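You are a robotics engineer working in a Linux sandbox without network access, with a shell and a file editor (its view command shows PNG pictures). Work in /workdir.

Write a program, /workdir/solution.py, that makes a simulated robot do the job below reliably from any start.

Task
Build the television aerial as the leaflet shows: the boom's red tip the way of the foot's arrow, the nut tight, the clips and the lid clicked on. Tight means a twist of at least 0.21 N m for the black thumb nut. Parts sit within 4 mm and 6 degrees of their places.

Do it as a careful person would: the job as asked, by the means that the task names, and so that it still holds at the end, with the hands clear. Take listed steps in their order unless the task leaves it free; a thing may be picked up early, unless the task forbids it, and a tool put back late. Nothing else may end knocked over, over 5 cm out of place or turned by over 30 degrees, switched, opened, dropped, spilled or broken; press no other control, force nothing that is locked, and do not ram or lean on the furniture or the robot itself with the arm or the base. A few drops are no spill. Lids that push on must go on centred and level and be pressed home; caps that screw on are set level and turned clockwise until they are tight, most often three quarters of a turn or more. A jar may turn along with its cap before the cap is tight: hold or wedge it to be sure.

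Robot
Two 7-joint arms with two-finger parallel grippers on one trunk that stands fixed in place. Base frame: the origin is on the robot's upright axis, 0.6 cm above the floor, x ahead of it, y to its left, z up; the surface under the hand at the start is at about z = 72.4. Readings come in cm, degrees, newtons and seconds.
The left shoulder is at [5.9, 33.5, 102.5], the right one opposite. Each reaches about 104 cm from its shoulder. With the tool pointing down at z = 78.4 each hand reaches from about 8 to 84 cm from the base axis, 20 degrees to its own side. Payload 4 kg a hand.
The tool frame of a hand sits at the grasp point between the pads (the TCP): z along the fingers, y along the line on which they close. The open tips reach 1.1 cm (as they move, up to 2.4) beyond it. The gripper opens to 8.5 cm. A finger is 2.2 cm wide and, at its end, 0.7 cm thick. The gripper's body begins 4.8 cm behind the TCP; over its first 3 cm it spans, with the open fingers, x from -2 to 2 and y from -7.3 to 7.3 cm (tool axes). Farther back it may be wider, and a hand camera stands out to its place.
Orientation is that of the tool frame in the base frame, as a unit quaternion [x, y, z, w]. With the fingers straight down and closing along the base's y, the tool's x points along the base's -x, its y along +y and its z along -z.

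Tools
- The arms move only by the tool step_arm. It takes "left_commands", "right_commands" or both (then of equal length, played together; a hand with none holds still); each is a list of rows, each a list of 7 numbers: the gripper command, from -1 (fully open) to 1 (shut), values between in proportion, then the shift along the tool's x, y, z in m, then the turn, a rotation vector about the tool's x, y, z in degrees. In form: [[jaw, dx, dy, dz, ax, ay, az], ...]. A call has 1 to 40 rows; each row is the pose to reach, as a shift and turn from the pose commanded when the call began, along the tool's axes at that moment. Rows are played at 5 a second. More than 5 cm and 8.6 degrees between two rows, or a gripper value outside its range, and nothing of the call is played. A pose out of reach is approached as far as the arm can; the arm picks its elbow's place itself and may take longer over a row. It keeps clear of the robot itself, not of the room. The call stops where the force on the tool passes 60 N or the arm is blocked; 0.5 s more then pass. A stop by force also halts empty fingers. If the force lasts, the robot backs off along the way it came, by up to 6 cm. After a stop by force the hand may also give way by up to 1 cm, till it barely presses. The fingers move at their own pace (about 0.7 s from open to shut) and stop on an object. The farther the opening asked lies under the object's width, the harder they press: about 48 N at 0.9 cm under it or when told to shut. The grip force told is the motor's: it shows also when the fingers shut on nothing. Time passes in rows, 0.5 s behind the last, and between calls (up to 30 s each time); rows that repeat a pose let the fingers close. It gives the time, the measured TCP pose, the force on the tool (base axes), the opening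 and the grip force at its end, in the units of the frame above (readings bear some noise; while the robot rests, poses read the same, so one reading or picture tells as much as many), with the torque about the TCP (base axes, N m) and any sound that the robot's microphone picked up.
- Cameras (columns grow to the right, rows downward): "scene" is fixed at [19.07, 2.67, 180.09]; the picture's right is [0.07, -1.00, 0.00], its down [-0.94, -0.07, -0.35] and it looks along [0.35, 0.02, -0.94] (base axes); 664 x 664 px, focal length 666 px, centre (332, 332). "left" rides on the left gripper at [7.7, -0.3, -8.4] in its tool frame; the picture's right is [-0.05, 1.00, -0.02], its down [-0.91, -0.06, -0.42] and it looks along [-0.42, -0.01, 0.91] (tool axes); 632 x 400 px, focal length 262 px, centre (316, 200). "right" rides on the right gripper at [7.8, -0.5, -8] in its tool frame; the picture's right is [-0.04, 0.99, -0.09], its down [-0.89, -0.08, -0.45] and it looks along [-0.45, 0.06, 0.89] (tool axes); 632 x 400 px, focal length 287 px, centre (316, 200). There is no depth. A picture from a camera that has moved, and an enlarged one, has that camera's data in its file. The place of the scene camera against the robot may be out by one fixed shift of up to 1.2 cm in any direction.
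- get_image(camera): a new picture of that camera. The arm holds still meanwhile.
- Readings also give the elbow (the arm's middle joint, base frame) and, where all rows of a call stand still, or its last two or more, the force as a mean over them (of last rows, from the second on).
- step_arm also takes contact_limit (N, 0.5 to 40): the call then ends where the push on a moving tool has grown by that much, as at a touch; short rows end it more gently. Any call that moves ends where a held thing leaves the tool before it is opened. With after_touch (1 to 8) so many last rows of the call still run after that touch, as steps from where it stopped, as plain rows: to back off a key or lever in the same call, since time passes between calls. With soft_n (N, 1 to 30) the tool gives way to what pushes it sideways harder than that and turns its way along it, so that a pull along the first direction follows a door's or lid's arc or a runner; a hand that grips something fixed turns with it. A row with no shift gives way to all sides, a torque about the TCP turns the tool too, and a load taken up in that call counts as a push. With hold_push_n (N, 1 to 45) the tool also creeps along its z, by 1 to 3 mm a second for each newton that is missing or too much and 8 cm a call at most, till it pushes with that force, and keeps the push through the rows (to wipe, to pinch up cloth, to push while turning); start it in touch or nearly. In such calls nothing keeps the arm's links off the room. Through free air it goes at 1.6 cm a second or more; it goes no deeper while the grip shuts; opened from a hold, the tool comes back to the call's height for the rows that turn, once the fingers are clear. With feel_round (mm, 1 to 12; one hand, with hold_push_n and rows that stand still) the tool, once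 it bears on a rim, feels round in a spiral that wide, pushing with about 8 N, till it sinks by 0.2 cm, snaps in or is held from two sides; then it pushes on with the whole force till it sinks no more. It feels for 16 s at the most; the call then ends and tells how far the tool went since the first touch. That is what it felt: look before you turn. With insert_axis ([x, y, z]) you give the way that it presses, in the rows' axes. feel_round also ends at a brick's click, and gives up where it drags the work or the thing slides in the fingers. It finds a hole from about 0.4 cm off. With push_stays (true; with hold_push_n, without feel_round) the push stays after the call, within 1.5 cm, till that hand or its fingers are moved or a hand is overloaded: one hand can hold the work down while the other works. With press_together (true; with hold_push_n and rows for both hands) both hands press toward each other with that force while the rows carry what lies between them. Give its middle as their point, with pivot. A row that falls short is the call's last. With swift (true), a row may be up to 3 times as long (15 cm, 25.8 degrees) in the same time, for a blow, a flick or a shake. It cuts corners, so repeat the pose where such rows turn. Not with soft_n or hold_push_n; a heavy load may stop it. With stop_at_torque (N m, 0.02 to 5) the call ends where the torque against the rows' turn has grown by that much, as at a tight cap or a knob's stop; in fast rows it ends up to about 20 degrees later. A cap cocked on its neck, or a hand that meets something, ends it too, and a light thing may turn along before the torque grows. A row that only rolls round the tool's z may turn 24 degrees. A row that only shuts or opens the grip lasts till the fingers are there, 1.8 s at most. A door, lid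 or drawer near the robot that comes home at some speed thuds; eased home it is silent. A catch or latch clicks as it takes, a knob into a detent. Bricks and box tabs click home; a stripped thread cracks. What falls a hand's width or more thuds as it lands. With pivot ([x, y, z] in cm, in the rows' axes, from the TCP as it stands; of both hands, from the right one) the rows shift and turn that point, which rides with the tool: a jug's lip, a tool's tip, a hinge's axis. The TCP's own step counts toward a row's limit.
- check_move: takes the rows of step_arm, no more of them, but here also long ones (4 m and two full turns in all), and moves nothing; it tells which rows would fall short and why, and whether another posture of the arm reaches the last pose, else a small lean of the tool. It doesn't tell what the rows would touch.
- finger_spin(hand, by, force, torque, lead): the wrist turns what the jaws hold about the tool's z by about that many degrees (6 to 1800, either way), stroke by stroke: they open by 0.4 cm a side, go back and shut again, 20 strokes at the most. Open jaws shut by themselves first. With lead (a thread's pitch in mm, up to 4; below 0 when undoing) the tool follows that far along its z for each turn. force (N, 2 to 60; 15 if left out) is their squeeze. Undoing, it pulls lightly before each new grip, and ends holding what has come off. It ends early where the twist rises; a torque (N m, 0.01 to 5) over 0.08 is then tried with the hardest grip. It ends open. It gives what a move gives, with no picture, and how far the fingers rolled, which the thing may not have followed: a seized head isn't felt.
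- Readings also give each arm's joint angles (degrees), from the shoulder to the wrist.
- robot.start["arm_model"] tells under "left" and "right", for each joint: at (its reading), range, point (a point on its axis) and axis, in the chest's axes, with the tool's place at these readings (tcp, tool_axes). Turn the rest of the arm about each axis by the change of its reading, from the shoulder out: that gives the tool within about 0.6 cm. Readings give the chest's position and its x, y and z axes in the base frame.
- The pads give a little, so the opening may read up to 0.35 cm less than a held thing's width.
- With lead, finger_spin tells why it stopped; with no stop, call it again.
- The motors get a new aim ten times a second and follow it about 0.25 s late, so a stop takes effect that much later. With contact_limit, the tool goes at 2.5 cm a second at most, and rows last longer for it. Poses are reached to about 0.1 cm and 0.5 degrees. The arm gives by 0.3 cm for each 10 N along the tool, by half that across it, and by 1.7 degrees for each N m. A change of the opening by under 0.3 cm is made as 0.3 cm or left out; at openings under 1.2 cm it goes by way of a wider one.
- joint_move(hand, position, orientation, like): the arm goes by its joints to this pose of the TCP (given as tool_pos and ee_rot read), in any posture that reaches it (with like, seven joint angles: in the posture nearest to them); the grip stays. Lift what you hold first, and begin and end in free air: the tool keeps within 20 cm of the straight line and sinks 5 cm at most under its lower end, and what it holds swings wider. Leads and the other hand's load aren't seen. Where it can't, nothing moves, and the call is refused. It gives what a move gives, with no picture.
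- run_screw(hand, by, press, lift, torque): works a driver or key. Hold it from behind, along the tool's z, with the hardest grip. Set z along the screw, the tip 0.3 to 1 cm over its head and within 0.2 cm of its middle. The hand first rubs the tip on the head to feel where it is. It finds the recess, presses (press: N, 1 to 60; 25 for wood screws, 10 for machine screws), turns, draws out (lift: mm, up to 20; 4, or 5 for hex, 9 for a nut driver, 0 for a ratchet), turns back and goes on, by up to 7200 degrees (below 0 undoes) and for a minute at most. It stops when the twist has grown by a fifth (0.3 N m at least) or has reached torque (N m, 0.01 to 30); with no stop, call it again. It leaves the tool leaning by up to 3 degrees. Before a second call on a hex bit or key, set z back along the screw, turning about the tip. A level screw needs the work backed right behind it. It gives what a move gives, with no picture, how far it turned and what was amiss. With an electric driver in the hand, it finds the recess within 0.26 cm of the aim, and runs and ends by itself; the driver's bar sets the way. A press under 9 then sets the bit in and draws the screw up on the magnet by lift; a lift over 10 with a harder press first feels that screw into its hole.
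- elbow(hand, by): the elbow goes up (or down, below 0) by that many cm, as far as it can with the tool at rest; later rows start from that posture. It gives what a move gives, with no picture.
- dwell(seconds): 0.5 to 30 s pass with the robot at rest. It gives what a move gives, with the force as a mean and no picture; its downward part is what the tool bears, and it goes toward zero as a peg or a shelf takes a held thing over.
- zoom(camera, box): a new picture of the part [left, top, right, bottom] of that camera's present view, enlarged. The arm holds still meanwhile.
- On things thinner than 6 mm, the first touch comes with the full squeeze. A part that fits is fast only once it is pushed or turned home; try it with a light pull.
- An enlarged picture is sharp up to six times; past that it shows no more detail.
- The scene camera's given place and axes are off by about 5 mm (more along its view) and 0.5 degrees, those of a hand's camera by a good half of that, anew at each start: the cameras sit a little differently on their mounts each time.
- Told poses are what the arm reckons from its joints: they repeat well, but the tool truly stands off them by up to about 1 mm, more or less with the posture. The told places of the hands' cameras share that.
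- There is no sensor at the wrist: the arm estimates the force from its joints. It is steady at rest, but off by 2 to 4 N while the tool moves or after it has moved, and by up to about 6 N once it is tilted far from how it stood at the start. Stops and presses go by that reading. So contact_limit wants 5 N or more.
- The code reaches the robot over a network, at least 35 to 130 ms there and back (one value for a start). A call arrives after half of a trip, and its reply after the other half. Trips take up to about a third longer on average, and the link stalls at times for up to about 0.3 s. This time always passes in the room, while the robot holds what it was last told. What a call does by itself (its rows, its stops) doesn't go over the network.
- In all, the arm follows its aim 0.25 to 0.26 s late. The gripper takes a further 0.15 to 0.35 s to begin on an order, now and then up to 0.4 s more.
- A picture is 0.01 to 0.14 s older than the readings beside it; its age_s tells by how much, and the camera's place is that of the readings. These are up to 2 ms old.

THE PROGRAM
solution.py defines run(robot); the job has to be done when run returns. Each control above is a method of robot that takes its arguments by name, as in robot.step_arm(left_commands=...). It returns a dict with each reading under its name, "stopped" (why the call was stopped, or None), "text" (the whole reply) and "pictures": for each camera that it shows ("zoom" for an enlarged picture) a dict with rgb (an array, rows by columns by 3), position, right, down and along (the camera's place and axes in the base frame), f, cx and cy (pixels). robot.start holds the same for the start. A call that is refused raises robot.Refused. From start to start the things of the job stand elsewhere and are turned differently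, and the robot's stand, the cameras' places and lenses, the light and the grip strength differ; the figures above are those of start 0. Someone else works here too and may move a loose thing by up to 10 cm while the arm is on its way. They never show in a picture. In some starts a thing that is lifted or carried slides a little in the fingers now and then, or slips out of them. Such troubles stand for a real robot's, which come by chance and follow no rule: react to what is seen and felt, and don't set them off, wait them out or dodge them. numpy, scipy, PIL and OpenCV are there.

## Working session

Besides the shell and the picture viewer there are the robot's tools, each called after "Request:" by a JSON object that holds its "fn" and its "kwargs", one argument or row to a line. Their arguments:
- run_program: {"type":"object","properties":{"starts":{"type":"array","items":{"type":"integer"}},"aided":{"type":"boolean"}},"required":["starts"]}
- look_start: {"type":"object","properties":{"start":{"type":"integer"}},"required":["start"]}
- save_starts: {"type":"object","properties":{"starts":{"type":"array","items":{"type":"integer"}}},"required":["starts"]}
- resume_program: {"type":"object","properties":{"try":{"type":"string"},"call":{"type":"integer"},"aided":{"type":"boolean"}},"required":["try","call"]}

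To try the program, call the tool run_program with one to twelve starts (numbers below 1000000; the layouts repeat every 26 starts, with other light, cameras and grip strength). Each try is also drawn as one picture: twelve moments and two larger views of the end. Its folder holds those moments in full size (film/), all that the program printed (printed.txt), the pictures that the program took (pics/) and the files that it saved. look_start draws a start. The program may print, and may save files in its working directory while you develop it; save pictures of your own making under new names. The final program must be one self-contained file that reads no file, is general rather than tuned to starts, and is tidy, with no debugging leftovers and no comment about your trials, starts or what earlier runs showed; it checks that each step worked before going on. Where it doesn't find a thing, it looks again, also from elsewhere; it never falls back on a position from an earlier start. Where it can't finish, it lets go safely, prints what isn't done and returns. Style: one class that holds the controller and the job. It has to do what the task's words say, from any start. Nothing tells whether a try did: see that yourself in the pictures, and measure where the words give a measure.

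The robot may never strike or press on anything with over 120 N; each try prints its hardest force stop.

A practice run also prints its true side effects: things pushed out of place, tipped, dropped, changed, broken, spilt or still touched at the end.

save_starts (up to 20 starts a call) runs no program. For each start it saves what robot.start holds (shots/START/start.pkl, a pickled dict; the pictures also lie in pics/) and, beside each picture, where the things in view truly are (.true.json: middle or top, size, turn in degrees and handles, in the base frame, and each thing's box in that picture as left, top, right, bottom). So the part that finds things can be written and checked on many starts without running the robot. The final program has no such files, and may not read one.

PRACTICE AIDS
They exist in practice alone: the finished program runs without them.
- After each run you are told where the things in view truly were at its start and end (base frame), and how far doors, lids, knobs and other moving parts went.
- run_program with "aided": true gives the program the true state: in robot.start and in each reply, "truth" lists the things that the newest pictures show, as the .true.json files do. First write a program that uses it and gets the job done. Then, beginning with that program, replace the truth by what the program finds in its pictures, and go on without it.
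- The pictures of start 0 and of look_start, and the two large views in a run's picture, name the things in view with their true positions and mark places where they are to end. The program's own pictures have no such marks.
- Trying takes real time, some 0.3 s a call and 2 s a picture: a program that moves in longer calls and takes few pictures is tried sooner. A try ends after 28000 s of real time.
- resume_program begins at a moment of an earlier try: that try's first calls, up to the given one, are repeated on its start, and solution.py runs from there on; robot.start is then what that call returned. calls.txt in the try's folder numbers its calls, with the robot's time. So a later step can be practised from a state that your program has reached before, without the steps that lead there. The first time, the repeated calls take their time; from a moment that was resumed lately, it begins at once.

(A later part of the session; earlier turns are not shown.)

```bash
cd /workdir && cat src/10_geom.py src/15_parts.py
```

```text
"""Builds the television aerial of the leaflet with two arms.

The parts are found by fitting solid models to the edges in the hand cameras' pictures.
Lengths are in cm, angles in degrees, forces in N; a pose is a 4 x 4 matrix in the base frame.
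"""
import functools
import itertools
from functools import lru_cache
from types import SimpleNamespace

import cv2
import numpy as np
from scipy import ndimage
from scipy.spatial.transform import Rotation, Slerp

# ---------------------------------------------------------------- poses

UP = np.array([0.0, 0.0, 1.0])


def unit(v):
    return v / np.maximum(np.linalg.norm(v, axis=-1, keepdims=True), 1e-9)


def wrap(angle):
    return (angle + 180.0) % 360.0 - 180.0


def shift(x=0.0, y=0.0, z=0.0):
    pose = np.eye(4)
    pose[:3, 3] = x, y, z
    return pose


def turn(x=0.0, y=0.0, z=0.0):
    """The pose of a rotation vector."""
    pose = np.eye(4)
    pose[:3, :3] = cv2.Rodrigues(np.radians([x, y, z]))[0]
    return pose


def turn_of(pose):
    return np.degrees(Rotation.from_matrix(pose[:3, :3]).as_rotvec())


def placed(pose, point):
    """The same orientation at another point."""
    return shift(*(point - pose[:3, 3])) @ pose


def carry(pose, points):
    return np.asarray(points, float) @ pose[:3, :3].T + pose[:3, 3]


def heading(v):
    return np.degrees(np.arctan2(v[1], v[0]))


def tilt(pose):
    return np.degrees(np.arccos(np.clip(pose[2, 2], -1, 1)))


def levelled(pose):
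    """The pose with its steepest axis set upright."""
    axis = pose[:3, np.abs(pose[2, :3]).argmax()]
    across = np.cross(axis * np.sign(axis[2]), UP)
    return placed(turn(*unit(across) * np.degrees(np.arcsin(np.linalg.norm(across)))) @ pose, pose[:3, 3])


def apart(a, b):
    return np.linalg.norm(a[:3, 3] - b[:3, 3])


def tool_pose(point, yaw, lean=(0.0, 0.0)):
    """A downward tool: its x has the heading yaw, then the fingers lean toward +x and +y."""
    return shift(*point) @ turn(lean[1], -lean[0]) @ turn(z=yaw) @ turn(x=180)


def yaw_and_lean(pose):
    lean = unit(pose[:2, 2]) * (180.0 - tilt(pose))
    return heading((turn(-lean[1], lean[0]) @ pose)[:3, 0]), lean


inv = np.linalg.inv

# ---------------------------------------------------------------- solid models


def box(x, y, z):
    """A block; each extent is (from, to) or a half width."""
    span = np.array([(-e, e) if np.isscalar(e) else sorted(e) for e in (x, y, z)], float)
    return shift(*span.mean(1)), np.diff(span)[:, 0] / 2, False


def tube(a, b, radius):
    a, b = np.array(a, float), np.array(b, float)
    axis = unit(b - a)
    pose = shift(*(a + b) / 2) @ turn(z=heading(axis)) @ turn(y=np.degrees(np.arccos(axis[2])))
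    return pose, np.array([radius, radius, np.linalg.norm(b - a) / 2]), True


def ring(x, y, z, radius):
    corners = int(np.clip(radius * 26, 10, 36))
    angles = np.linspace(0, 2 * np.pi, corners + 1)
    radius = radius / np.cos(np.pi / corners)
    return [(x + radius * np.cos(a), y + radius * np.sin(a), z) for a in angles]


def in_solids(model, points):
    return (np.reshape(points, (1, -1, 3)) - model.frames[:, None, :3, 3]) @ model.frames[:, :3, :3]


def distance(model, points):
    """Signed distance from the model's surface to each point."""
    local = in_solids(model, points)
    out = np.abs(local) - model.halves[:, None]
    tubes = model.tubes
    out[tubes, :, 0] = np.hypot(local[tubes, :, 0], local[tubes, :, 1]) - model.halves[tubes, :1]
    out[tubes, :, 1] = -1e3
    return (np.linalg.norm(np.maximum(out, 0), axis=2) + np.minimum(out.max(2), 0)).min(0)


def hidden(model, points, eye, grow=-0.02):
    """Which points the model hides from the eye."""
    size = model.halves[:, None] + grow
    start = in_solids(model, points) / size
    ray = in_solids(model, eye) / size - start + 1e-9
    low, high = (-1 - start) / ray, (1 - start) / ray
    near = np.maximum(np.minimum(low, high).max(2), 0)
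    far = np.minimum(np.maximum(low, high).min(2), 1)
    start, ray = start[..., :2], ray[..., :2]
    closest = np.clip(-(start * ray).sum(2) / (ray * ray).sum(2), near, far)
    within = np.linalg.norm(start + closest[..., None] * ray, axis=2) < 1
    return ((near < far) & (within | ~model.tubes[:, None])).any(0)


def make_model(solids, lines=(), scale=1.0, pitch=0.3):
    """Solids, with points along their edges, their outlines and the lines drawn on them."""
    frames = np.reshape([solid[0] for solid in solids], (-1, 4, 4))
    halves = np.reshape([solid[1] for solid in solids], (-1, 3))
    model = SimpleNamespace(frames=frames, halves=halves, tubes=np.array([solid[2] for solid in solids], bool))
    rows = []

    def sample(a, b, radius=0.0):
        length = np.linalg.norm(b - a)
        count = max(1, round(length / (pitch * max(1.0, length / 3) ** 0.6)))
        points = a + np.outer((np.arange(count) + 0.5) / count, b - a)
        return np.c_[points, np.tile([*unit(b - a), radius], (count, 1))]

    lines = [np.array(line, float) for line in lines]
    for pose, half, is_tube in solids:
        if is_tube:
            ends = carry(pose, [-half[2] * UP, half[2] * UP])
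            rows += [sample(*ends, half[0]), sample(*ends, -half[0])]
            for z in (-half[2], half[2]):
                rim = ring(0, 0, z, half[0])
                if distance(model, carry(pose, np.multiply(rim, [0.7, 0.7, 1.03]))).min() > 0:
                    lines.append(carry(pose, rim))
            continue
        for axis, u, v in itertools.product(range(3), (-1, 1), (-1, 1)):
            edge = sample(*carry(pose, half * np.roll([[-1, u, v], [1, u, v]], axis, 1)))
            probes = np.roll([[0, -u, v], [0, u, v], [0, u, -v]], axis, 1) @ pose[:3, :3].T
            filled = sum(distance(model, edge[:, :3] + 0.01 * p) < 0 for p in probes)
            rows.append(edge[filled % 2 == 0])
    rows += [sample(a, b) for line in lines for a, b in zip(line, line[1:])]
    rows = np.vstack(rows)
    model.points, model.tangents, model.radii = rows[:, :3] * scale, rows[:, 3:6], rows[:, 6] * scale
    frames[:, :3, 3] *= scale
    halves *= scale
    return model


def joined(things, frame):
    """One model of several placed ones, in the given frame."""
    models, poses = [thing.model for thing in things], [inv(frame) @ thing.pose for thing in things]
    return SimpleNamespace(
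        frames=np.vstack([pose @ model.frames for model, pose in zip(models, poses)]),
        points=np.vstack([carry(pose, model.points) for model, pose in zip(models, poses)]),
        tangents=np.vstack([model.tangents @ pose[:3, :3].T for model, pose in zip(models, poses)]),
        **{name: np.concatenate([vars(model)[name] for model in models]) for name in ("halves", "tubes", "radii")})


def body(model, pose):
    return SimpleNamespace(model=model, pose=pose)


def clearance(bodies, others, far=3.0):
    """Least distance, up to far, between two groups of placed models; below zero where they overlap."""
    least = far
    for pair in itertools.product(bodies, others):
        for solid, probe in (pair, pair[::-1]):
            points = carry(inv(solid.pose) @ probe.pose, probe.model.points)
            low, high = solid.model.points.min(0), solid.model.points.max(0)
            near = np.maximum(low - points, points - high).max(1) < max(least, 0) + 1.5
            if near.any():
                least = min(least, (distance(solid.model, points[near]) - thickness(probe.model)[near]).min())
    return least


def thickness(model):
    """Wires are probed by their axes, stout cylinders by their rims."""
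    return np.where(np.abs(model.radii) < 0.5, np.abs(model.radii), 0.0)


# ---------------------------------------------------------------- the kit, at its nominal size
# Each part's frame has its origin on the underside, x along the boom and z up.

ROD_LENGTH = {"reflector": 24.0, "blue": 14.0, "yellow": 12.5, "orange": 11.0}
RIBS = {"dipole": (-12.8,), "reflector": (-18.5,), "blue": (-7.6, -3.4), "yellow": (4.4, 8.8),
        "orange": (13.2, 17.6)}
SIDES = (-1, 1)


@lru_cache(maxsize=None)
def part_model(kind, scale):
    solids = [box(0.79, (side * 0.82, side * 1.18), (0, 1.0)) for side in SIDES]
    lines = []
    if kind in ROD_LENGTH:
        solids += [box(0.79, 1.18, (1.0, 2.98))]
        solids += [tube((0, side * 1.18, 2.35), (0, side * ROD_LENGTH[kind] / 2, 2.35), 0.34) for side in SIDES]
    elif kind == "dipole":
        solids += [box(0.79, 1.18, (1.0, 1.7)), box(2.0, 2.3, (1.7, 1.93))]
        bend = [(1.2 * np.cos(a), 9.0 + 1.2 * np.sin(a)) for a in np.linspace(0, np.pi, 5)]
        for side in SIDES:
            wire = [(x, side * y, 2.5) for x, y in [(1.2, 2.3), *bend, (-1.2, 2.3)]]
            solids += [tube(a, b, 0.29) for a, b in zip(wire, wire[1:])]
            solids += [box((side * 1.77, side * 2.0), 2.3, (1.93, 3.3)),
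                       box(1.77, (side * 2.07, side * 2.3), (1.93, 3.3))]
    elif kind == "foot":
        solids = [box(8.44, 5.44, (0, 1.2)), tube((0, 0, 1.2), (0, 0, 5.0), 1.2), box(1.59, 1.21, (5.0, 5.5)),
                  tube((0, 0, 5.5), (0, 0, 7.75), 0.31)]
        for side in SIDES:
            solids += [box(1.59, (side * 0.95, side * 1.21), (5.5, 6.4)),
                       box(1.59, (side * 0.79, side * 0.95), (5.5, 6.1))]
        lines = [[(4.33, 1.1, 1.2), (7.03, 0, 1.2), (4.33, -1.1, 1.2), (4.33, 1.1, 1.2)], ring(0, 0, 8.1, 0.21)]
    elif kind == "boom":
        solids = [box((-20.0, 19.4), 0.74, (0, 1.5)), box((19.4, 20.6), 0.78, (-0.03, 1.53))]
        lines = [ring(0, 0, z, 0.36) for z in (0, 1.5)]
        for x in itertools.chain(*RIBS.values()):
            solids += [box((x - 0.21, x + 0.21), 0.61, (1.5, 1.6))]
            lines += [[(x, -0.61, 1.9), (x, 0.61, 1.9)]]
    elif kind == "nut":
        solids = [tube((0, 0, 0.6), (0, 0, 1.8), 1.4), tube((0, 0, 0), (0, 0, 0.6), 0.85)]
        lines = [ring(0, 0, z, 0.31) for z in (0, 1.8)]
    elif kind == "lid":
        solids = [box(2.27, 2.57, (0, 1.35))]
    else:
        solids = [box(1.58, 1.88, (0, 0.16)), box(0.62, 0.7, (0.16, 1.48))]
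        lines = [ring(1.1 * u, 1.4 * v, 0.16, 0.28) for u in SIDES for v in SIDES]
        lines += [[(-0.62, y + side * 0.05, 1.56), (0.62, y + side * 0.05, 1.56)]
                  for y in (-0.35, 0, 0.35) for side in SIDES]
    return make_model(solids, lines, scale)


def tip_reach(opening):
    """How far the fingertips stand out beyond the TCP."""
    return np.sqrt(5.63 ** 2 - (opening / 2 - 0.6) ** 2) - 3.19


@lru_cache(maxsize=None)
def pad_model(opening):
    """Those edges of the finger pads that the hand's camera sees."""
    tip, lines = tip_reach(opening), []
    root, corner = tip - 3.75, tip - 0.45
    for side in SIDES:
        inner, lining, outer = (side * (opening / 2 + depth) for depth in (0, 0.15, 0.657))
        lines += [[(1.1, lining, corner), (1.1, lining, root), (1.1, outer, root), (1.1, outer, corner)],
                  [(0.97, inner, tip - 0.173), (0.97, outer, tip - 0.173)],
                  [(0.6, inner, tip), (-0.6, inner, tip)], [(-1.1, inner, corner), (-1.1, inner, root)]]
    return make_model([], lines, pitch=0.1)


@lru_cache(maxsize=None)
def hand_model(opening, whole=True):
    """The gripper; whole, also its camera and the wrist."""
    half, tip = opening / 2, tip_reach(opening)
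    solids = [box(1.95, 6.3 + half / 4, (-9.5, -4.8)), box(3.8, 4.3, (-16, -7.5))]
    for side in SIDES:
        solids += [box(1.1, (side * half, side * (half + 0.7)), (tip - 3.75, tip)),
                   box(0.75, (side * half, side * (half + 1.35)), (tip - 3.75, tip - 0.65)),
                   box(1.95, (side * half, side * (half + 3.3)), (-4.8, tip - 3.75))]
    if whole:
        solids += [box((3.8, 11.0), 2.5, (-13, -7.3)), box((3.8, 7.2), 4.6, (-17.5, -13)),
                   box((-6.5, -3.8), 2.0, (-13.5, -9)), box(4.0, 4.0, (-26, -16)), box(5.0, 5.0, (-36, -26))]
    return make_model(solids, pitch=0.5)
```

```bash
cd /workdir && sed -n 295,442p src/40_job.py
```

```text
        sunk = np.clip(self.board.pose[2, 3] - BOARD_THICKNESS - lowest, 0, MAT_THICKNESS)
        dent = np.clip(self.board.pose[2, 3] - lowest, 0, 0.3) * (lowest > self.board.pose[2, 3] - 0.4)
        hands = [body(hand_model(round(opening, 1)), pose @ grip @ shift(z=-back)) for back in (0, 1.5, 4)]
        ground = [self.floor(sunk), body(self.board.model, self.board.pose @ shift(z=-dent))]
        if clearance(hands[:1], ground, 0.15) < 0.15 or clearance(hands[:1], [body(thing.model, pose)], 0.1) < 0.1:
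            return -1.0
        return clearance(hands, self.obstacles(None, thing), 1.0)

    def plan_grip(self, thing, onward, suits=None, hands=SIDE_OF):
        """The best grip on a loose thing as (hand, index, opening), or None.

        onward(hand) gives each grip's cost for what is to follow; suits(hand, index) has the last word.
        """
        ways, best, least = grips(thing.kind, self.scale), None, np.inf
        options = [(cost, hand, index) for hand in hands for index, cost in enumerate(
            ways.costs + effort(self.arms[hand], thing.pose @ ways.poses) + onward(hand)) if cost < np.inf]
        for cost, hand, index in sorted(options):
            if cost >= least:
                break
            for play, toll in ((1.5, 0.0), (0.9, 0.6)):
                opening = ways.widths[index] + play
                room = self.room_for(thing, thing.pose, ways.poses[index], opening)
                total = cost + toll + 4 * (1 - room) ** 2
                if room > 0.1 and total < least and (suits is None or suits(hand, index)):
                    best, least = (hand, index, opening), total
        return best

    def close_on(self, hand, thing, index, opening):
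        """Goes in from the stand-off, shuts the fingers and checks what they have."""
        ways = grips(thing.kind, self.scale)
        goal, width = thing.pose @ ways.poses[index], ways.widths[index]
        self.jaws(hand, opening)
        self.follow(hand, [goal @ shift(z=-2.8)], 1.5)
        if self.follow(hand, [goal], 0.45, contact_limit=6.0):
            self.back_off(hand, 0.3)
        if apart(self.pose(hand), goal) > 0.55:
            raise RuntimeError(f"the fingers met something over the {thing.kind}")
        self.jaws(hand, 0.0)
        if not -0.4 < self.width(hand) - width < 0.3:
            self.jaws(hand, opening)
            raise RuntimeError(f"the fingers missed the {thing.kind}")
        off = inv(goal) @ self.pose(hand)
        thing.grip, thing.width = ways.poses[index] @ shift(off[0, 3], 0, off[2, 3]), width

    def take(self, thing, plan):
        """Looks closely at a loose thing and grips it as plan() says; gives the hand."""
        for _ in range(4):
            choice = plan()
            if choice is None:
                raise RuntimeError(f"no way to grip the {thing.kind}")
            hand, index, opening = choice
            grip = grips(thing.kind, self.scale).poses[index]
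            if apart(self.pose(hand), thing.pose @ grip @ shift(z=-STAND_OFF)) > 1.5 or _ == 0:
                self.park(OTHER[hand])
            self.travel(hand, thing.pose @ grip @ shift(z=-STAND_OFF))
            self.jaws(hand, WIDE_OPEN)
            self.inspect(hand, thing)
            if self.room_for(thing, thing.pose, grip, opening) > 0.05:
                self.close_on(hand, thing, index, opening)
                self.held[hand] = thing
                return hand
        raise RuntimeError(f"no room for the fingers at the {thing.kind}")

    def inspect(self, hand, thing):
        """Checks from close by that a loose thing and its neighbours are where they were."""
        size = min(np.ptp(thing.model.points, axis=0).max() + 3, 14)
        point = carry(thing.pose, (0, 0, 1.5))
        views = self.close_views(hand, point, size)
        lost = [] if self.refit(thing, views) else [thing]
        for other in self.things:
            if other is not thing and not other.built and clearance([other], [thing], 5) < 5:
                self.refit(other, views[:1], 0.15, 2.0)
        if lost:
            self.forget(thing)
            self.hunt(thing.kind, point)
            raise RuntimeError(f"the {thing.kind} had been moved")

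    def lift(self, hand, height=4.0):
        self.follow(hand, [shift(z=height) @ self.pose(hand)], 1.2)

    def let_go(self, hand, play=1.2):
        thing = self.held.pop(hand)
        self.jaws(hand, max(self.width(hand), thing.width) + play)
        self.back_off(hand)

    def set_down(self, hand, pose):
        goal = pose @ inv(self.held[hand].pose) @ self.pose(hand)
        self.travel(hand, shift(z=2.5) @ goal)
        self.feel(hand, shift(z=-0.15) @ goal)
        self.let_go(hand)

    def free_place(self, hand):
        """A pose for the held thing on the board or the mat, clear of the others and easy to reach."""
        thing, arm, (depth, length) = self.held[hand], self.arms[hand], self.board.half
        hanging = tool_pose(np.zeros(3), yaw_and_lean(self.pose(hand))[0]) @ inv(thing.grip)
        flat = placed(inv(self.board.pose) @ levelled(hanging), np.zeros(3))
        flat = shift(z=-carry(flat, thing.model.points)[:, 2].min()) @ flat
        yaws = [0, *(np.arange(0, 360, 45) - heading(flat[:3, 1]))]
        spots = np.array([shift(x, y, -BOARD_THICKNESS * (x < -depth)) @ turn(z=yaw) @ flat for yaw in yaws
                          for x in np.arange(2.5 - depth - MAT_DEPTH, depth, 2.5) for y in np.arange(-36, 37, 3)])
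        poses = self.board.pose @ spots
        costs = (effort(arm, poses @ thing.grip) + np.linalg.norm((poses - thing.pose)[:, :3, 3], axis=1) / 25
                 + np.linalg.norm((poses - thing.pose)[:, :3, 1], axis=1) / 2)
        others = self.obstacles(hand) + self.reserved + [self.building_room()] * (thing.kind != "boom")
        for margin in (3.5, 1.5):
            for index in np.argsort(costs)[:np.isfinite(costs).sum()]:
                x, y, _ = carry(spots[index], thing.model.points).T
                on_mat = 1 - depth - MAT_DEPTH < x.min() and x.max() < -depth - 1
                if (np.abs(y).max() < length - 1 and (on_mat or np.abs(x).max() < depth - 0.5)
                        and clearance([body(thing.model, poses[index])], others, margin) >= margin
                        and self.room_for(thing, shift(z=0.8) @ poses[index], thing.grip, thing.width + 1.5) > 0.8):
                    return poses[index]
        raise RuntimeError(f"no free place for the {thing.kind}")

    def building_room(self, half_width=11):
        return body(make_model([box(23, half_width, (0, 12))], scale=self.scale, pitch=1.0), self.site)

    def move_aside(self, thing, depth=0):
        plan = functools.partial(self.plan_grip, thing, lambda hand: 0.0)
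        self.uncover(thing, plan, depth)
        hand = self.take(thing, plan)
        self.lift(hand)
        self.set_down(hand, self.free_place(hand))

    def uncover(self, thing, plan, depth=0):
        """Moves away what lies over a thing, and then its nearest neighbours till the fingers have room."""
        loose = [other for other in self.things if other is not thing and not other.built and other.kind != "foot"]
        rising = [body(thing.model, shift(z=z) @ thing.pose) for z in np.arange(0.6, 3.1, 0.4)]
        for other in sorted(loose, key=lambda other: clearance(rising, [other], 4)):
            room = clearance(rising, [other], 4)
            if depth < 2 and (room < -0.25 or room < 4 and plan() is None):
                self.move_aside(other, depth + 1)

    # ------------------------------------------------------------ bringing a part to its seat

    def seat_effort(self, hand, kind, seat, grip):
        return np.array([effort(self.arms[hand], seat @ same @ grip, 3.0 if kind == "nut" else 33.0)
                         for same in alike(kind)])

    def seat_for(self, hand, thing, seat, grip, width):
        """Of the ways round in which a part fits its seat, the best for this grip, or None."""
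        costs = self.seat_effort(hand, thing.kind, seat, grip)
        for index in np.argsort(costs)[:np.isfinite(costs).sum()]:
            pose = seat @ alike(thing.kind)[index]
            if self.room_for(thing, pose @ shift(z=0.4 if thing.kind == "balun" else 0.1), grip, width + 0.7) > 0.05:
                return pose
        return None
```

```bash
cd /workdir && cat src/20_vision.py src/25_find.py
```

```text
# ---------------------------------------------------------------- fitting models to pictures

PROFILE_STEP = 0.02


def make_view(picture, hand, camera, screens):
    """A picture with its camera's pose and the placed models that may stand in the way."""
    tone = np.log(picture["rgb"].astype(np.float32) + 25.0)
    return SimpleNamespace(tone=cv2.GaussianBlur(tone, (0, 0), 0.8), camera=camera, eye=camera[:3, 3],
                           f=picture["f"], centre=np.array([picture["cx"], picture["cy"]]) - 0.5,
                           hand=hand, screens=screens, coarse=None)


def screened(view, bodies):
    return SimpleNamespace(**{**vars(view), "screens": view.screens + list(bodies)})


def project(view, points):
    local = (points - view.eye) @ view.camera[:3, :3]
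    return view.centre + view.f * local[..., :2] / np.maximum(local[..., 2:], 0.1)


def in_sight(view, points):
    pixels = project(view, points)
    seen = ((pixels > 3) & (pixels < np.array(view.tone.shape[1::-1]) - 4)).all(1)
    for screen in view.screens:
        back = inv(screen.pose)
        seen[seen] = ~hidden(screen.model, carry(back, points[seen]), carry(back, view.eye), 0.0)
    return seen


def tone_at(view, points):
    return cv2.remap(view.tone, project(view, points).astype(np.float32), None, cv2.INTER_LINEAR,
                     borderMode=cv2.BORDER_REPLICATE)


def outline(model, pose, view):
    """The model's edge points that the view shows, with their tangents and normals."""
    eye = carry(inv(pose), view.eye)
    across = np.cross(model.tangents, unit(eye - model.points))
    normals = unit(across)
    points = model.points + normals * model.radii[:, None]
    seen = (np.linalg.norm(across, axis=1) > 0.3) & ~hidden(model, points, eye)
    points = carry(pose, points)
    seen[seen] = in_sight(view, points[seen])
    return points[seen], model.tangents[seen] @ pose[:3, :3].T, normals[seen] @ pose[:3, :3].T


def edge_profiles(view, points, tangents, normals, reach):
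    """For each point, how much like a sharp edge (0 to 1) the picture is along its normal."""
    pixel = np.linalg.norm(points - view.eye, axis=1).mean() / view.f
    steps = round(reach / PROFILE_STEP)
    line = points[:, None] + normals[:, None] * (np.arange(-steps, steps + 1) * PROFILE_STEP)[:, None]
    tone = np.mean([tone_at(view, line + t * tangents[:, None]) for t in (-0.1, -0.03, 0.03, 0.1)], 0)
    width = max(pixel / PROFILE_STEP, 1.2)
    slope = np.linalg.norm(ndimage.gaussian_filter1d(tone, 0.7 * width, axis=1, order=1), axis=2) * width
    around = ndimage.gaussian_filter1d(slope, 2.5 * width, axis=1)
    return np.maximum(slope - around, 0) / (0.5 * slope + 0.008)


def fit(pairs, pose, slack, swing, pivot=(0, 0, 0), ray=(0, 0, 0), stretch=0.0, axes=np.eye(3)):
    """Moves a model onto the edges of the pictures.

    pairs are (model, view); slack (cm) and swing (degrees, about the pivot) tell for each of the axes
    how far the pose may be off, ray is a further doubt along one line and stretch the doubt in size.
    Gives the pose, the change of size and a score: the share of the edges that were found.
    """
    chance = np.random.default_rng(0)
    doubt = np.diag(np.r_[np.ones(3) * slack, np.radians(np.ones(3) * swing), stretch + 1e-5] ** 2)
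    for block in (doubt[:3, :3], doubt[3:6, 3:6]):
        block[:] = axes @ block @ axes.T
    doubt[:3, :3] += np.outer(ray, ray)
    stiffness, moved = inv(doubt), np.zeros(7)
    for reach, blurs in ((1.2, (0.14, 0.1, 0.07)), (0.6, (0.07, 0.05)), (0.4, ()), (0.4, ())):
        centre, sized = carry(pose, pivot), pose @ np.diag([*np.ones(3) + moved[6], 1])
        profiles, effects = [], []
        for model, view in pairs:
            points, tangents, normals = outline(model, sized, view)
            if len(points) > 5:
                profiles.append(edge_profiles(view, points, tangents, normals, reach))
                effects.append(np.c_[normals, np.cross(points - centre, normals),
                                     ((points - pose[:3, 3]) * normals).sum(1)])
        if not profiles:
            return SimpleNamespace(pose=pose, growth=1.0, score=0.0, count=0)
        profiles, effects = np.vstack(profiles), np.vstack(effects)
        offsets = np.linspace(-reach, reach, profiles.shape[1])
        step, spread = np.zeros(7), doubt * (1.0 if reach > 1 else 0.15)
        for blur in blurs:
            soft = ndimage.gaussian_filter1d(ndimage.maximum_filter1d(
                profiles, 1 + 2 * round(blur / PROFILE_STEP / 2), axis=1), blur / PROFILE_STEP / 2, axis=1)
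            soft[:, [0, -1]] = 0
            for _ in range(2):
                tries = np.vstack([step, chance.multivariate_normal(step, spread, 500)])
                cells = np.clip((tries @ effects.T + reach) / PROFILE_STEP + 0.5, 0, len(offsets) - 1)
                merit = soft[np.arange(len(soft)), cells.astype(int)].mean(1)
                merit -= 0.002 * ((tries + moved) @ stiffness * (tries + moved)).sum(1)
                best = tries[np.argsort(-merit)[:30]]
                step = best[0]
                spread = 0.6 * (best - step).T @ (best - step) / len(best) + 0.03 * spread
        for window in (0.06, 0.05, 0.04, 0.04, 0.04, 0.04):
            miss = offsets - (effects @ step)[:, None]
            pull = profiles ** 2 * np.exp(-0.5 * (miss / window) ** 2)
            weights = pull.max(1) / 0.08 ** 2
            wanted = (pull * miss).sum(1) / (pull.sum(1) + 1e-9)
            step = step + np.linalg.solve(effects.T * weights @ effects + stiffness,
                                          effects.T @ (weights * wanted) - stiffness @ (moved + step))
        moved += step
        pose = shift(*(centre + step[:3])) @ turn(*np.degrees(step[3:6])) @ shift(*-centre) @ pose
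    score = np.minimum(np.sqrt(pull.max(1)) / 0.6, 1).sum() / (len(pull) + 15)
    return SimpleNamespace(pose=pose, growth=1 + moved[6], score=score, count=len(pull))


# ---------------------------------------------------------------- finding things in wide pictures

RED, ORANGE, YELLOW, BLUE = (1, -1.8, 0.8), (1, -1, 0), (0.3, 0.7, -1), (-0.3, -0.7, 1)
GREEN, LIGHT, DARK, GREY = (-0.5, 1, -0.5), (0.4, 0.3, 0.3), (-0.4, -0.3, -0.3), None
HUE = np.float32([[1, -1, 0], [0, 1, -1], [0.12, 0.12, 0.12]]).T
BOARD_THICKNESS, MAT_THICKNESS, MAT_DEPTH = 0.8, 0.5, 24.0
UPRIGHT, ON_SIDE, OVERTURNED = turn(), turn(y=90), turn(y=180)

# The patch that gives a part away: its colour, its least width, its reach, and its place on the part.
PATCHES = {"foot": (RED, 1.0, 2.2, (5.2, 0, 1.2)), "boom": (RED, 0.6, 1.8, (20.0, 0, 1.1)),
           "yellow": (YELLOW, 1.0, 2.6, (0, 0, 1.9)), "orange": (ORANGE, 1.0, 2.6, (0, 0, 1.9)),
           "blue": (BLUE, 1.0, 2.6, (0, 0, 1.9)), "dipole": (LIGHT, 2.0, 4.0, (0, 0, 2.5)),
           "lid": (GREY, 2.0, 4.0, (0, 0, 0.9)), "reflector": (GREY, 0.9, 2.4, (0, 0, 1.9)),
           "nut": (GREY, 1.4, 2.2, (0, 0, 1.1)), "balun": (GREEN, 0.3, 4.0, (0, 0, 0.2))}


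def on_level(view, pixels, z):
    """Where the rays of the pixels meet the height z."""
    rays = np.c_[(pixels - view.centre) / view.f, np.ones(len(pixels))] @ view.camera[:3, :3].T
    return view.eye + rays * (z - view.eye[2]) / np.minimum(rays[:, 2:], -0.05)


def disc(width):
    return cv2.getStructuringElement(cv2.MORPH_ELLIPSE, (int(width) | 1,) * 2)


def find_board(views, level):
    """The green board: the pose of its top's middle (y along its length) and its half sizes."""
    step = 0.25
    grid = np.stack(np.meshgrid(np.arange(30, 100, step), np.arange(-70, 75, step), level), -1)[:, :, 0]
    votes = np.zeros(grid.shape[:2])
    for hand in {view.hand for view in views}:
        own = [view for view in views if view.hand == hand]
        seen = np.array([in_sight(view, grid.reshape(-1, 3)).reshape(votes.shape) for view in own])
        hues = np.array([cv2.medianBlur(tone_at(view, grid), 3) @ HUE[:, :2] for view in own])
        greenness = np.minimum(-hues[seen][:, 0], hues[seen][:, 1])
        green = np.median(hues[seen][greenness > np.percentile(greenness, 70)], 0)
        votes += (np.where(np.linalg.norm(hues - green, axis=3) < 0.1, 1.1, -1) * seen).sum(0)
    green = cv2.morphologyEx((votes > 0).astype(np.uint8), cv2.MORPH_OPEN, disc(5))
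    labels, _ = ndimage.label(cv2.morphologyEx(green, cv2.MORPH_CLOSE, disc(15)))
    points = grid[labels == 1 + np.bincount(labels.ravel(), minlength=2)[1:].argmax()]
    spans = {yaw: np.percentile(carry(turn(z=-yaw), points), (0.2, 99.8), axis=0) for yaw in np.arange(-30, 30, 0.25)}
    yaw = min(spans, key=lambda yaw: np.ptp(spans[yaw], axis=0)[:2].prod())
    return SimpleNamespace(pose=turn(z=yaw) @ shift(*spans[yaw].mean(0)), half=np.ptp(spans[yaw], axis=0)[:2] / 2 + 0.1)


def find_border(views, board, side, beyond, colour):
    """At which of the distances beyond one end of the board the table's look changes most toward the colour."""
    grid = np.stack(np.meshgrid(np.arange(-30, -2, 0.5), side * (board.half[1] + beyond), -1.0), -1)[:, :, 0]
    points = carry(board.pose, grid)
    change = sum(ndimage.gaussian_filter1d(tone_at(view, points) @ np.float32(colour), 3, axis=0, order=1)
                 * in_sight(view, points.reshape(-1, 3)).reshape(grid.shape[:2]) for view in views)
    return side * (board.half[1] + np.median(beyond[change.argmax(0)]))


def find_room(views, board):
    """What the hands keep out of: the wall on the right, the leaflet behind, the valves past the mat's left end."""
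    wall = find_border(views, board, -1, np.arange(9, 25, 0.2), DARK)
    mat = find_border(views, board, 1, np.arange(0.5, 9, 0.1), ORANGE)
    leaflet, leaflet_size, _ = box((0, 10), 29, (0, 29))
    solids = [box(100, (wall - 20, wall), (-5, 100)),
              (shift(board.half[0] + 2, 0, -1.3) @ turn(y=17) @ leaflet, leaflet_size, False),
              box(10.2, (mat, 90), (-5, 0.5)), box((-10.2, -6), (mat + 0.3, 90), (-5, 7.3)),
              box((-6, 0), (mat + 1.3, 90), (-5, 7.3)), box((0, 5), (mat + 1.3, 90), (-5, 10.6)),
              box((5, 10.2), (mat + 0.3, 90), (-5, 10.6)), box((-11, 50), (mat + 12, 90), (-5, 13))]
    return body(make_model(solids, pitch=2.0), board.pose)


def ground_level(board, point):
    """The board's top over the board, the mat's elsewhere."""
    inside = (np.abs(carry(inv(board.pose), point)[:2]) < board.half).all()
    return board.pose[2, 3] - (0.0 if inside else BOARD_THICKNESS)


def in_work_area(board, point):
    x, y, _ = carry(inv(board.pose), point)
    return -MAT_DEPTH - board.half[0] < x < board.half[0] + 8 and -14 - board.half[1] < y < board.half[1] + 6


def coarse(view, level):
    """The view at a millimetre a pixel, with a map of its edges for each of twelve directions."""
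    if view.coarse is None:
        factor = min(1.0, (view.eye[2] - level) / view.f / 0.1)
        tone = cv2.resize(view.tone, None, fx=factor, fy=factor, interpolation=cv2.INTER_AREA)
        down, right = np.gradient(tone, axis=(0, 1))
        slopes = [np.linalg.norm(np.float32(np.cos(a)) * down - np.float32(np.sin(a)) * right, axis=2)
                  for a in np.arange(12) * np.pi / 12]
        edges = [np.maximum(slopes[k] - 1.5 * slopes[k - 6] - 0.003, 0) for k in range(12)]
        edges = [cv2.GaussianBlur(cv2.dilate(edge / (edge + 0.025), disc(3)), (0, 0), 1.0) for edge in edges]
        view.coarse = SimpleNamespace(**{**vars(view), "tone": tone, "edges": np.array(edges), "f": view.f * factor,
                                         "centre": (view.centre + 0.5) * factor - 0.5})
    return view.coarse


def patches(view, kind, level):
    """Spots that have the colour and size of the part's patch, as (strength, pixel)."""
    colour, least, reach, _ = PATCHES[kind]
    per_cm = view.f / (view.eye[2] - level) / 2
    tone = cv2.medianBlur(((view.tone - 3.15) * 100).astype(np.uint8), int(3.6 * least * per_cm) | 1)
    tone = tone[::2, ::2] / np.float32(100)
    around = np.array([tone - np.roll(tone, np.rint(reach * per_cm * np.r_[np.cos(a), np.sin(a)]).astype(int), (0, 1))
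                       for a in np.arange(16) * np.pi / 8])
    contrast = np.linalg.norm(around @ HUE, axis=3) if colour is GREY else around @ np.float32(colour)
    relief = np.sort(contrast, axis=0)[2:6].mean(0)
    if colour is GREY:
        relief *= np.clip(1.5 - np.linalg.norm(tone @ HUE[:, :2], axis=2) / 0.2, 0, 1) * (around.mean((0, 3)) < 0.3)
    relief = cv2.GaussianBlur(np.maximum(relief, 0), (0, 0), reach * per_cm / 4)
    peaks = np.argwhere((relief == ndimage.maximum_filter(relief, int(2 * per_cm))) & (relief > 0.015))
    return [(relief[row, column], 2 * np.array([[column, row]])) for row, column in peaks]


def guesses(view, kind, scale, pixel, board, raised):
    """The likeliest poses of a part whose patch is at the pixel, as (match, pose)."""
    model, anchor = part_model(kind, scale), np.multiply(PATCHES[kind][3], scale)
    level = ground_level(board, on_level(view, pixel, board.pose[2, 3] + 1 + raised)[0]) + raised
    step = min(10.0, np.degrees(0.35 / np.linalg.norm(model.points - anchor, axis=1).max()))
    nudges = np.array(list(itertools.product(range(-10, 11, 2), repeat=2)))
    found = []
    for rest, sweep in resting_ways(kind):
        height = carry(rest, anchor)[2] - carry(rest, model.points)[:, 2].min()
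        spot, tried = on_level(view, pixel, level + height)[0], []
        for yaw in np.arange(0, sweep, step):
            pose = shift(*spot) @ turn(z=yaw) @ rest @ shift(*-anchor)
            points, tangents, _ = outline(model, pose, view)
            at = project(view, points)
            way = np.rint(heading((project(view, points + 0.1 * tangents) - at).T) / 15).astype(int) % 12
            at = np.clip(np.rint(at).astype(int) + nudges[:, None], 0, np.array(view.tone.shape[1::-1]) - 1)
            match = view.edges[way, at[..., 1], at[..., 0]].sum(1) / (len(way) + 0.1 * len(model.points))
            moved = on_level(view, pixel + nudges[match.argmax()], spot[2])[0] - spot
            tried.append((match.max(), shift(*moved) @ pose))
        matches = np.array([match for match, _ in tried])
        peaks = matches == ndimage.maximum_filter1d(matches, int(60 / step), mode="wrap")
        found += itertools.compress(tried, peaks)
    return sorted(found, key=lambda guess: -guess[0])


def resting_ways(kind):
    """The faces that a part can lie on, each with the turn after which it looks the same again."""
    if kind in ROD_LENGTH:
        return [(UPRIGHT, 180), (ON_SIDE, 360), (OVERTURNED, 180)]
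    return [(UPRIGHT, {"foot": 360, "boom": 360, "nut": 1}.get(kind, 180))]


def has_colour(views, kind, point):
    """Whether the views show the colour of this kind of rod's clip at the point."""
    tones = [tone_at(view, point[None, None])[0, 0] for view in views if in_sight(view, point[None])[0]]
    if kind not in ROD_LENGTH or not tones:
        return True
    red, yellow, _ = np.median(tones, 0) @ HUE
    warmth = red + yellow
    return {"orange": warmth > 0.45 and red > 0.35 * yellow, "yellow": warmth > 0.45 and red < 0.47 * yellow,
            "blue": warmth < -0.22, "reflector": -0.3 < warmth < 0.45}[kind]


def leads(views, kind, scale, board, known=(), near=None, raised=0.0):
    """Rough sightings of a part as (guesses, view): the clear ones first, then the best of the rest."""
    level, spots = board.pose[2, 3] + raised, []
    for view in views:
        small = coarse(view, level)
        for strength, pixel in patches(small, kind, level):
            ray = np.vstack([on_level(small, pixel, level + z) for z in np.arange(-1, 8.5, 0.25)])
            spot = ray[8]
            if (in_work_area(board, spot) and in_sight(view, spot[None])[0]
                    and all(distance(thing.model, carry(inv(thing.pose), ray)).min() > -0.4 for thing in known)):
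                away = 0 if near is None else np.linalg.norm(spot - near)
                spots.append((strength / (1 + away / 10), spot, small, pixel))
    tried, faint = [], []
    for _, spot, small, pixel in sorted(spots, key=lambda spot: -spot[0]):
        if len(tried) < 40 and sum(np.linalg.norm(spot - other) < 2 for other in tried) < 3:
            tried.append(spot)
            likely = guesses(small, kind, scale, pixel, board, raised)
            if likely[0][0] > 0.6:
                yield likely, small
            else:
                faint.append((likely, small))
    yield from sorted(faint, key=lambda lead: -lead[0][0][0])[:5]


def tilt_doubt(kind, angle):
    """The foot and the boom lie flat; the small parts may be propped up on something."""
    return (0.3, 0.3, 2) if kind in ("foot", "boom") else (angle, angle, 2)


def measure_foot(views, level):
    """Finds the foot when neither the kit's size nor the board's height is known: (pose, scale), or None."""
    everywhere = SimpleNamespace(pose=shift(z=level), half=np.array([200.0, 200.0]))
    best, best_score = None, 0.6
    for likely, small in leads(views, "foot", 1.0, everywhere):
        own = [view for view in views if view.hand == small.hand]
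        first = fit([(part_model("foot", 1.0), view) for view in own if view.eye is small.eye], likely[0][1], 0.4,
                    (0.1, 0.1, 2), ray=2.5 * unit(likely[0][1][:3, 3] - small.eye)).pose
        for scale in (0.92, 0.96, 1.0, 1.04, 1.08):
            found = fit([(part_model("foot", scale), view) for view in own],
                        placed(first, small.eye + scale * (first[:3, 3] - small.eye)), 0.15, (0.1, 0.1, 1),
                        ray=0.8 * unit(first[:3, 3] - small.eye), stretch=0.02)
            if found.score > best_score:
                best, best_score = (found.pose, scale * found.growth), found.score
        if best_score > 0.75:
            break
    return best


def search(views, kind, scale, board, known=(), near=None, raised=0.0):
    """The best fit of a part to the views that is none of the known things, or None."""
    model, anchor = part_model(kind, scale), np.multiply(PATCHES[kind][3], scale)
    best, best_merit = None, 1.08
    for likely, small in leads(views, kind, scale, board, known, near, raised):
        for match, pose in likely[:4]:
            if match < 0.8 * likely[0][0]:
                break
            own = [view for view in views if view.hand == small.hand]
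            found = fit([(model, view) for view in own], pose, 0.25, tilt_doubt(kind, 6), anchor,
                        0.8 * unit(carry(pose, anchor) - small.eye))
            if (match + found.score > best_merit and has_colour(own, kind, carry(found.pose, anchor))
                    and clearance([body(model, found.pose)], known) > -0.45):
                best, best_merit = found, match + found.score
        if best_merit > 1.3:
            break
    return best
```

```bash
cd /workdir && cat mk.sh ed.py lg.sh exp/dev.py; echo ------; cat exp/dry.py; echo -----; cat exp/rl.py; ls exp tmp runs
```

```text
#!/bin/bash
# mk.sh            -> final solution
# mk.sh dev [more] -> with the dev appendix (and further files)
cd /workdir
cat src/*.py > solution.py
if [ "$1" = dev ]; then shift; cat exp/dev.py "$@" >> solution.py; fi
python3 -m py_compile solution.py && wc -l solution.py
"""tiny edit helper: rep(file, old, new)"""
import glob
def rep(old,new,f=None):
    fs=[f] if f else [g for g in sorted(glob.glob('/workdir/src/*.py')) if old in open(g).read()]
    assert len(fs)==1,(fs,old[:80])
    s=open(fs[0]).read(); assert s.count(old)==1,(s.count(old),old[:80]); open(fs[0],'w').write(s.replace(old,new))
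def setdef(new,after=None):
    """replace the def (function or method) of the same name, or insert after the def named `after`"""
    import re
    new=new.strip('\n')+'\n'
    m=re.search(r'^( *)def (\w+)\(',new,re.M); ind,name=m.groups()
    pat=re.compile(r'^(?:'+ind+r'@.*\n)*'+ind+r'def '+(after or name)+r'\(.*\n(?:(?:'+ind+r' .*)?\n)*?(?=\n*(?:'+(' {0,%d}'%len(ind))+r'\S|\Z))',re.M)
    for g in sorted(glob.glob('/workdir/src/*.py')):
        s=open(g).read(); k=pat.search(s)
        if k:
            s=s[:k.end()]+('\n' if ind else '\n\n')+new+s[k.end():] if after else s[:k.start()]+new+s[k.end():]
            open(g,'w').write(s); return
    raise KeyError(after or name)
def deldef(name,ind='    '):
    import re
    pat=re.compile(r'^(?:'+ind+r'@.*\n)*'+ind+r'def '+name+r'\(.*\n(?:(?:'+ind+r' .*)?\n)*',re.M)
    for g in sorted(glob.glob('/workdir/src/*.py')):
        s=open(g).read(); k=pat.search(s)
        if k: open(g,'w').write(s[:k.start()]+s[k.end():]); return
    raise KeyError(name)
#!/bin/bash
# lg.sh RUN_start from to [width]  : log lines in a call range, compact
awk -v a=$2 -v b=$3 '$1>=a && $1<=b' /workdir/runs/$1/log.txt | grep -v "plan_\|> aim\|< aim\|> feel\|> travel\|CHECKP\|< look_at\|uncover" | sed -E 's/ +/ /g; s/, /,/g; s/step_ //; s/ cpu 0\.[0-9]//; s/\x27//g' | cut -c1-${4:-210}


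# ======================================================================== DEV ONLY
import pickle, time, traceback, os, sys
np.set_printoptions(precision=2, suppress=True, linewidth=170)
KIND = {'aerial foot': 'foot', 'aerial boom': 'boom', 'green balun board': 'balun', 'black thumb nut': 'nut',
        'long reflector rod': 'reflector', 'folded dipole loop': 'dipole', 'grey dipole lid': 'lid',
        'blue director rod': 'blue', 'yellow director rod': 'yellow', 'orange director rod': 'orange'}
RESUME = None
STOP_AFTER = 99
_print = print
_log = []
_me = []
def log(*a):
    if not _log: _log.append(open('log.txt', 'w'))
    b = _me[0]
    _print('%4d %6.1f' % (b.n, b.last['time']), ' ' * b.depth + ' '.join(str(x) for x in a), file=_log[0], flush=True)
def print(*a):
    log('PRINT', *a); _print('[%d]' % _me[0].n, *a)
def brief(x):
    if isinstance(x, np.ndarray) and x.shape == (4, 4):
        if x[2, 2] < -0.2:
            y, l = yaw_and_lean(x); return 'T(%.2f %.2f %.2f y%.0f l%.0f,%.0f)' % (*x[:3, 3], y, *l)
        return 'P(%.2f %.2f %.2f y%.1f t%.1f)' % (*x[:3, 3], wrap(heading(x[:3, 1]) - 90), tilt(x))
    if isinstance(x, SimpleNamespace): return (getattr(x, 'kind', '') + brief(x.pose)) if hasattr(x, 'pose') else 'view'
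    if isinstance(x, (list, tuple)): return '[' + ' '.join(brief(y) for y in x[:4]) + ('..' if len(x) > 4 else '') + ']'
    if isinstance(x, (float, np.floating)): return '%.2f' % x
    if callable(x): return 'f'
    return str(x)
_fit = fit
_fits = []
def fit(pairs, pose, *a, **k):
    r = _fit(pairs, pose, *a, **k); _fits.append((pairs, pose, a, k, r)); del _fits[:-6]; return r
def slim(v):
    d = {k: x for k, x in vars(v).items() if k not in ('tone', 'coarse')}; return d
class Dev(AerialBuilder):
    def __init__(s, robot):
        s.n = 0; s.depth = 0; s.nv = 0; s.truth = robot.start.get('truth'); _me.append(s); s.t0 = time.time()
        super().__init__(robot)
    def call(s, name, **k):
        s.n += 1
        r = super().call(name, **k)
        if r.get('truth'): s.truth = r['truth']
        if name not in ('get_image', 'zoom'):
            for h in SIDE_OF:
                if k.get('hand') == h or h + '_commands' in k or name == 'dwell' and h == getattr(s, 'lasthand', None):
                    s.lasthand = h; l = s.last
                    extra = [x for x in r['text'].split('\n') if not x.startswith(('left', 'right', 'chest', 'time', 'stopped', 'stops so'))]
                    log('.', name[:5], h[0], len(k.get(h + '_commands', [])), {a: b for a, b in k.items() if 'comm' not in a and a != 'hand'} or '',
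                        brief(s.pose(h)), 'F', l[h + '_contact_force'], 'Tz', l[h + '_torque'][2], 'w', l[h + '_width'], 'g', l[h + '_grasp_force'],
                        'J', [round(j) for j in l[h + '_joint angles']], 'tw%.0f' % posture(s.arms[h], s.pose(h)).twist,
                        'E', [round(j) for j in l[h + '_elbow']], 'STOP ' + r['stopped'] if r['stopped'] else '', extra or '')
        return r
    def view(s, hand, picture):
        v = super().view(hand, picture); s.nv += 1; v.id = s.n; v.tool = s.pose(hand); v.truth = s.truth; v.width = s.width(hand)
        os.makedirs('v', exist_ok=True)
        pickle.dump({**slim(v), 'png': cv2.imencode('.png', np.rint(picture['rgb']).astype('u1'))[1]}, open('v/%d.pkl' % s.n, 'wb'))
        return v
    def err(s, thing):
        if not s.truth: return ''
        m = thing.model; c = carry(thing.pose, (m.points.min(0) + m.points.max(0)) / 2)
        T = [t for t in s.truth if KIND.get(t['name']) == thing.kind]
        if not T: return 'no truth'
        t = min(T, key=lambda t: np.linalg.norm(t['centre'] - c))
        return 'ERR %s yaw %.1f/%s tilt %.1f/%s z %s' % (c - t['centre'], wrap(heading(thing.pose[:3, 1]) - 90), t['yaw'], tilt(thing.pose), t['tilt'], t['foot_top_z'])
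    def keep(s, tag, k=1):
        os.makedirs('f', exist_ok=True)
        F = [([(m, v.id, v.screens) for m, v in p], pose, a, kw, r) for p, pose, a, kw, r in _fits[-k:]]
        pickle.dump(F, open('f/%d_%s.pkl' % (s.n, tag), 'wb'))
        return ' '.join('sc %.2f n%d mv %s %.1f' % (r.score, r.count, r.pose[:3, 3] - pose[:3, 3], np.linalg.norm(turn_of(inv(pose) @ r.pose))) for _, pose, _, _, r in F)
    def refit(s, thing, views, *a, **k):
        r = super().refit(thing, views, *a, **k); log('refit', brief(thing), r, s.keep(thing.kind), s.err(thing)); return r
    def refit_held(s, hand, views):
        t = s.held[hand]
        try: return super().refit_held(hand, views)
        finally: log('refit_held', brief(t), s.keep('held', 2), s.err(t))
    def refit_aerial(s, *a, **k):
        try: return super().refit_aerial(*a, **k)
        finally: log('refit_aerial', s.keep('aerial'), [s.err(t) for t in s.things if t.built][-1:])
    def add(s, *a):
        r = super().add(*a); log('add', brief(s.things[-1]), s.err(s.things[-1])); return r
    def checkpoint(s, tag):
        os.makedirs('c', exist_ok=True)
        pickle.dump({k: v for k, v in vars(s).items() if k not in ('robot', 'last', 'depth', 't0')}, open('c/%d.pkl' % s.n, 'wb')); log('CHECKPOINT', tag)
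    def persist(s, action, *a):
        s.stage = getattr(s, 'stage', -1) + 1
        if s.stage < s.skip: return
        if s.stage > STOP_AFTER: raise SystemExit
        s.checkpoint(s.stage); return super().persist(action, *a)
    skip = 0
def traced(name):
    inner = getattr(Dev, name)
    def f(s, *a, **k):
        log('>', name, *map(brief, a)); s.depth += 1; t = time.process_time()
        try: r = inner(s, *a, **k)
        except RuntimeError as e:
            if not hasattr(e, 'seen'): e.seen = 1; log('RAISE', e); s.checkpoint('err')
            raise
        finally: s.depth -= 1
        if r is not None and name not in ('survey',): log('<', name, brief(r), 'cpu %.1f' % (time.process_time() - t))
        return r
    setattr(Dev, name, f)
for _n in vars(AerialBuilder):
    if _n not in ('__init__ call pose width push play follow jaws floor hand_body obstacles load lifted view zoom sharp_view add of_kind missing '
                  'refit refit_held refit_aerial room_for building_room seat_effort seat_for meetings seat_of persist close_views forget '
                  'over_boom twist_felt roll back_off lift settle park built loose').split() and callable(getattr(AerialBuilder, _n)) and not _n.startswith('__'):
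        traced(_n)
def run(robot):
    b = Dev(robot)
    if RESUME:
        vars(b).update(pickle.load(open(RESUME, 'rb'))); b.skip = b.stage; b.stage = -1
        b.truth = robot.start.get('truth')
    try: b.build()
    except SystemExit: pass
    except Exception: log(traceback.format_exc()); _print(traceback.format_exc()[-250:])
    b.checkpoint('end')
    _print('end: stage', getattr(b, 'stage', -1), 'calls', b.n, 't', b.last['time'], 'cpu %.0f' % time.process_time())
------
"""dry run of the planner on a fake robot"""
from lib import *
import os; os.makedirs('/workdir/tmp/dry',exist_ok=True)
exec(compile(open('/workdir/exp/dev.py').read(),'dev','exec'))
class Fake:
    class Refused(Exception): pass
    def __init__(s,last): s.start=dict(last); s.l=s.start; s.t=0
    def step_arm(s,left_commands=None,right_commands=None,**k):
        h='left' if left_commands else 'right'; rows=np.array(left_commands or right_commands); b=s.b
        prev=np.eye(4)
        for r in rows:
            P=shift(*r[1:4]*100)@turn(*r[4:]); a=turn_of(inv(prev)@P)
            assert apart(P,prev)<=5 and np.linalg.norm(a)<=(24 if np.abs(a[:2]).max()<1e-4 else 8.6),(apart(P,prev),a)
            prev=P
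            st=posture(b.arms[h],b.pose(h)@P)
            if abs(st.twist)>172 or st.reach>73 or st.reach<25 or st.bend>116: log('LIMIT',st); s.lim=getattr(s,'lim',0)+1
        assert len(rows)<=40
        P=b.pose(h)@P; l=dict(b.last); l[h+'_tool_pos']=list(P[:3,3]); l[h+'_ee_rot']=list(Rotation.from_matrix(P[:3,:3]).as_quat())
        w=(1-rows[-1,0])/2*8.5; l[h+'_width']=round(max(w,b.held[h].width if h in b.held else getattr(b,'gw',0)),2)
        s.t+=len(rows)/5+.7; l.update(time=s.t,text='',stopped=None); return l
    def dwell(s,seconds): s.t+=seconds; return dict(s.b.last)
class Dry(Dev):
    def close_views(s,*a,**k): s.robot.t+=1; return []
    def refit(s,*a,**k): return True
    def refit_held(s,*a,**k): return True
    def refit_aerial(s,*a,**k): return True
    def checkpoint(s,t): pass
    def close_on(s,h,t,i,*a):
        s.gw=grips(t.kind,s.scale).widths[i]
        try: return super().close_on(h,t,i,*a)
        finally: s.gw=0
    def bear_on(s,*a,**k): s.clicks+=1
    def twist_felt(s,h): s.tw=getattr(s,'tw',0)+1; return s.tw
for s in map(int,sys.argv[1:]):
    os.makedirs(f'/workdir/tmp/dry/{s}',exist_ok=True); os.chdir(f'/workdir/tmp/dry/{s}'); _log.clear(); _me.clear()
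    st=pickle.load(open(f'/workdir/tmp/st{s}.pkl','rb')); r=Fake(st['last']); b=Dry(r); r.b=b
    vars(b).update({k:v for k,v in st.items() if k in('things','board','site','scale','room')}); b.truth=None; b.skip=2
    for h in SIDE_OF: b.last[h+'_ee_rot']=[1,0,0,0]
    t=time.time()
    try: b.build()
    except Exception: _print(traceback.format_exc()[-900:])
    _print(s,'stage',b.stage,'calls',b.n,'t %.0f cpu %.0f'%(r.t,time.time()-t),'lim',getattr(r,'lim',0),flush=True)
-----
"""helpers to look at what a dev run kept"""
from lib import *
import os
def lv(run,i):
    d=pickle.load(open(f'/workdir/runs/{run}/v/{i}.pkl','rb')); rgb=cv2.imdecode(d.pop('png'),1)
    v=make_view(dict(rgb=rgb,f=d['f'],cx=d['centre'][0]+.5,cy=d['centre'][1]+.5),d['hand'],d['camera'],d['screens'])
    for k in ('id','tool','truth','width'): setattr(v,k,d[k])
    v.rgb=rgb; return v
def lf(run,name):
    out=[]
    for p,pose,a,kw,r in pickle.load(open(f'/workdir/runs/{run}/f/{name}.pkl','rb')):
        pairs=[]
        for m,i,sc in p: v=lv(run,i); v.screens=sc; pairs.append((m,v))
        out.append(SimpleNamespace(pairs=pairs,pose=pose,a=a,kw=kw,r=r))
    return out
def lc(run,n): return SimpleNamespace(**pickle.load(open(f'/workdir/runs/{run}/c/{n}.pkl','rb')))
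def vids(run): return sorted(int(f[:-4]) for f in os.listdir(f'/workdir/runs/{run}/v'))
if __name__=='__main__':
    ims=[]
    for arg in sys.argv[1:]:
        run,name=arg.split(':'); run=run.replace('_','_start')
        if name.isdigit(): ims.append(cv2.resize(lv(run,name).rgb,(632,400),interpolation=cv2.INTER_AREA)); continue
        f=lf(run,name)[-1]
        for m,v in f.pairs: ims.append(cv2.resize(draw(v,[(m,f.r.pose)]),(632,400),interpolation=cv2.INTER_AREA))
    save(ims,2)
exp:
D.pkl
base.py
cal.pkl
data.py
dev.py
dry.py
kin.py
lib.py
old_parts.py
refine.py
rl.py
t1.py
t10.py
t11.py
t12.py
t13.py
t14.py
t2.py
t3.py
t4.py
t5.py
t6.py
t7.py
t8.py
t9.py
v1.py
v2.py
v3.py

runs:
002_start0
003_start0
004_start11
005_start11
006_start11
007_start11
008_start11
009_start11
010_start11
011_start11
012_start11
013_start0
013_start1
013_start11
013_start12
013_start2
013_start26
013_start3
013_start34
013_start4
013_start6
013_start8
013_start9
014_start1
014_start2
014_start4
014_start6
015_start0
015_start1
015_start4
015_start9
016_start0
016_start1
016_start4

tmp:
a.png
b.png
dry
o1
o2
st0.pkl
st1.pkl
st11.pkl
st12.pkl
st2.pkl
st26.pkl
st3.pkl
st34.pkl
st4.pkl
st6.pkl
st8.pkl
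st9.pkl
```

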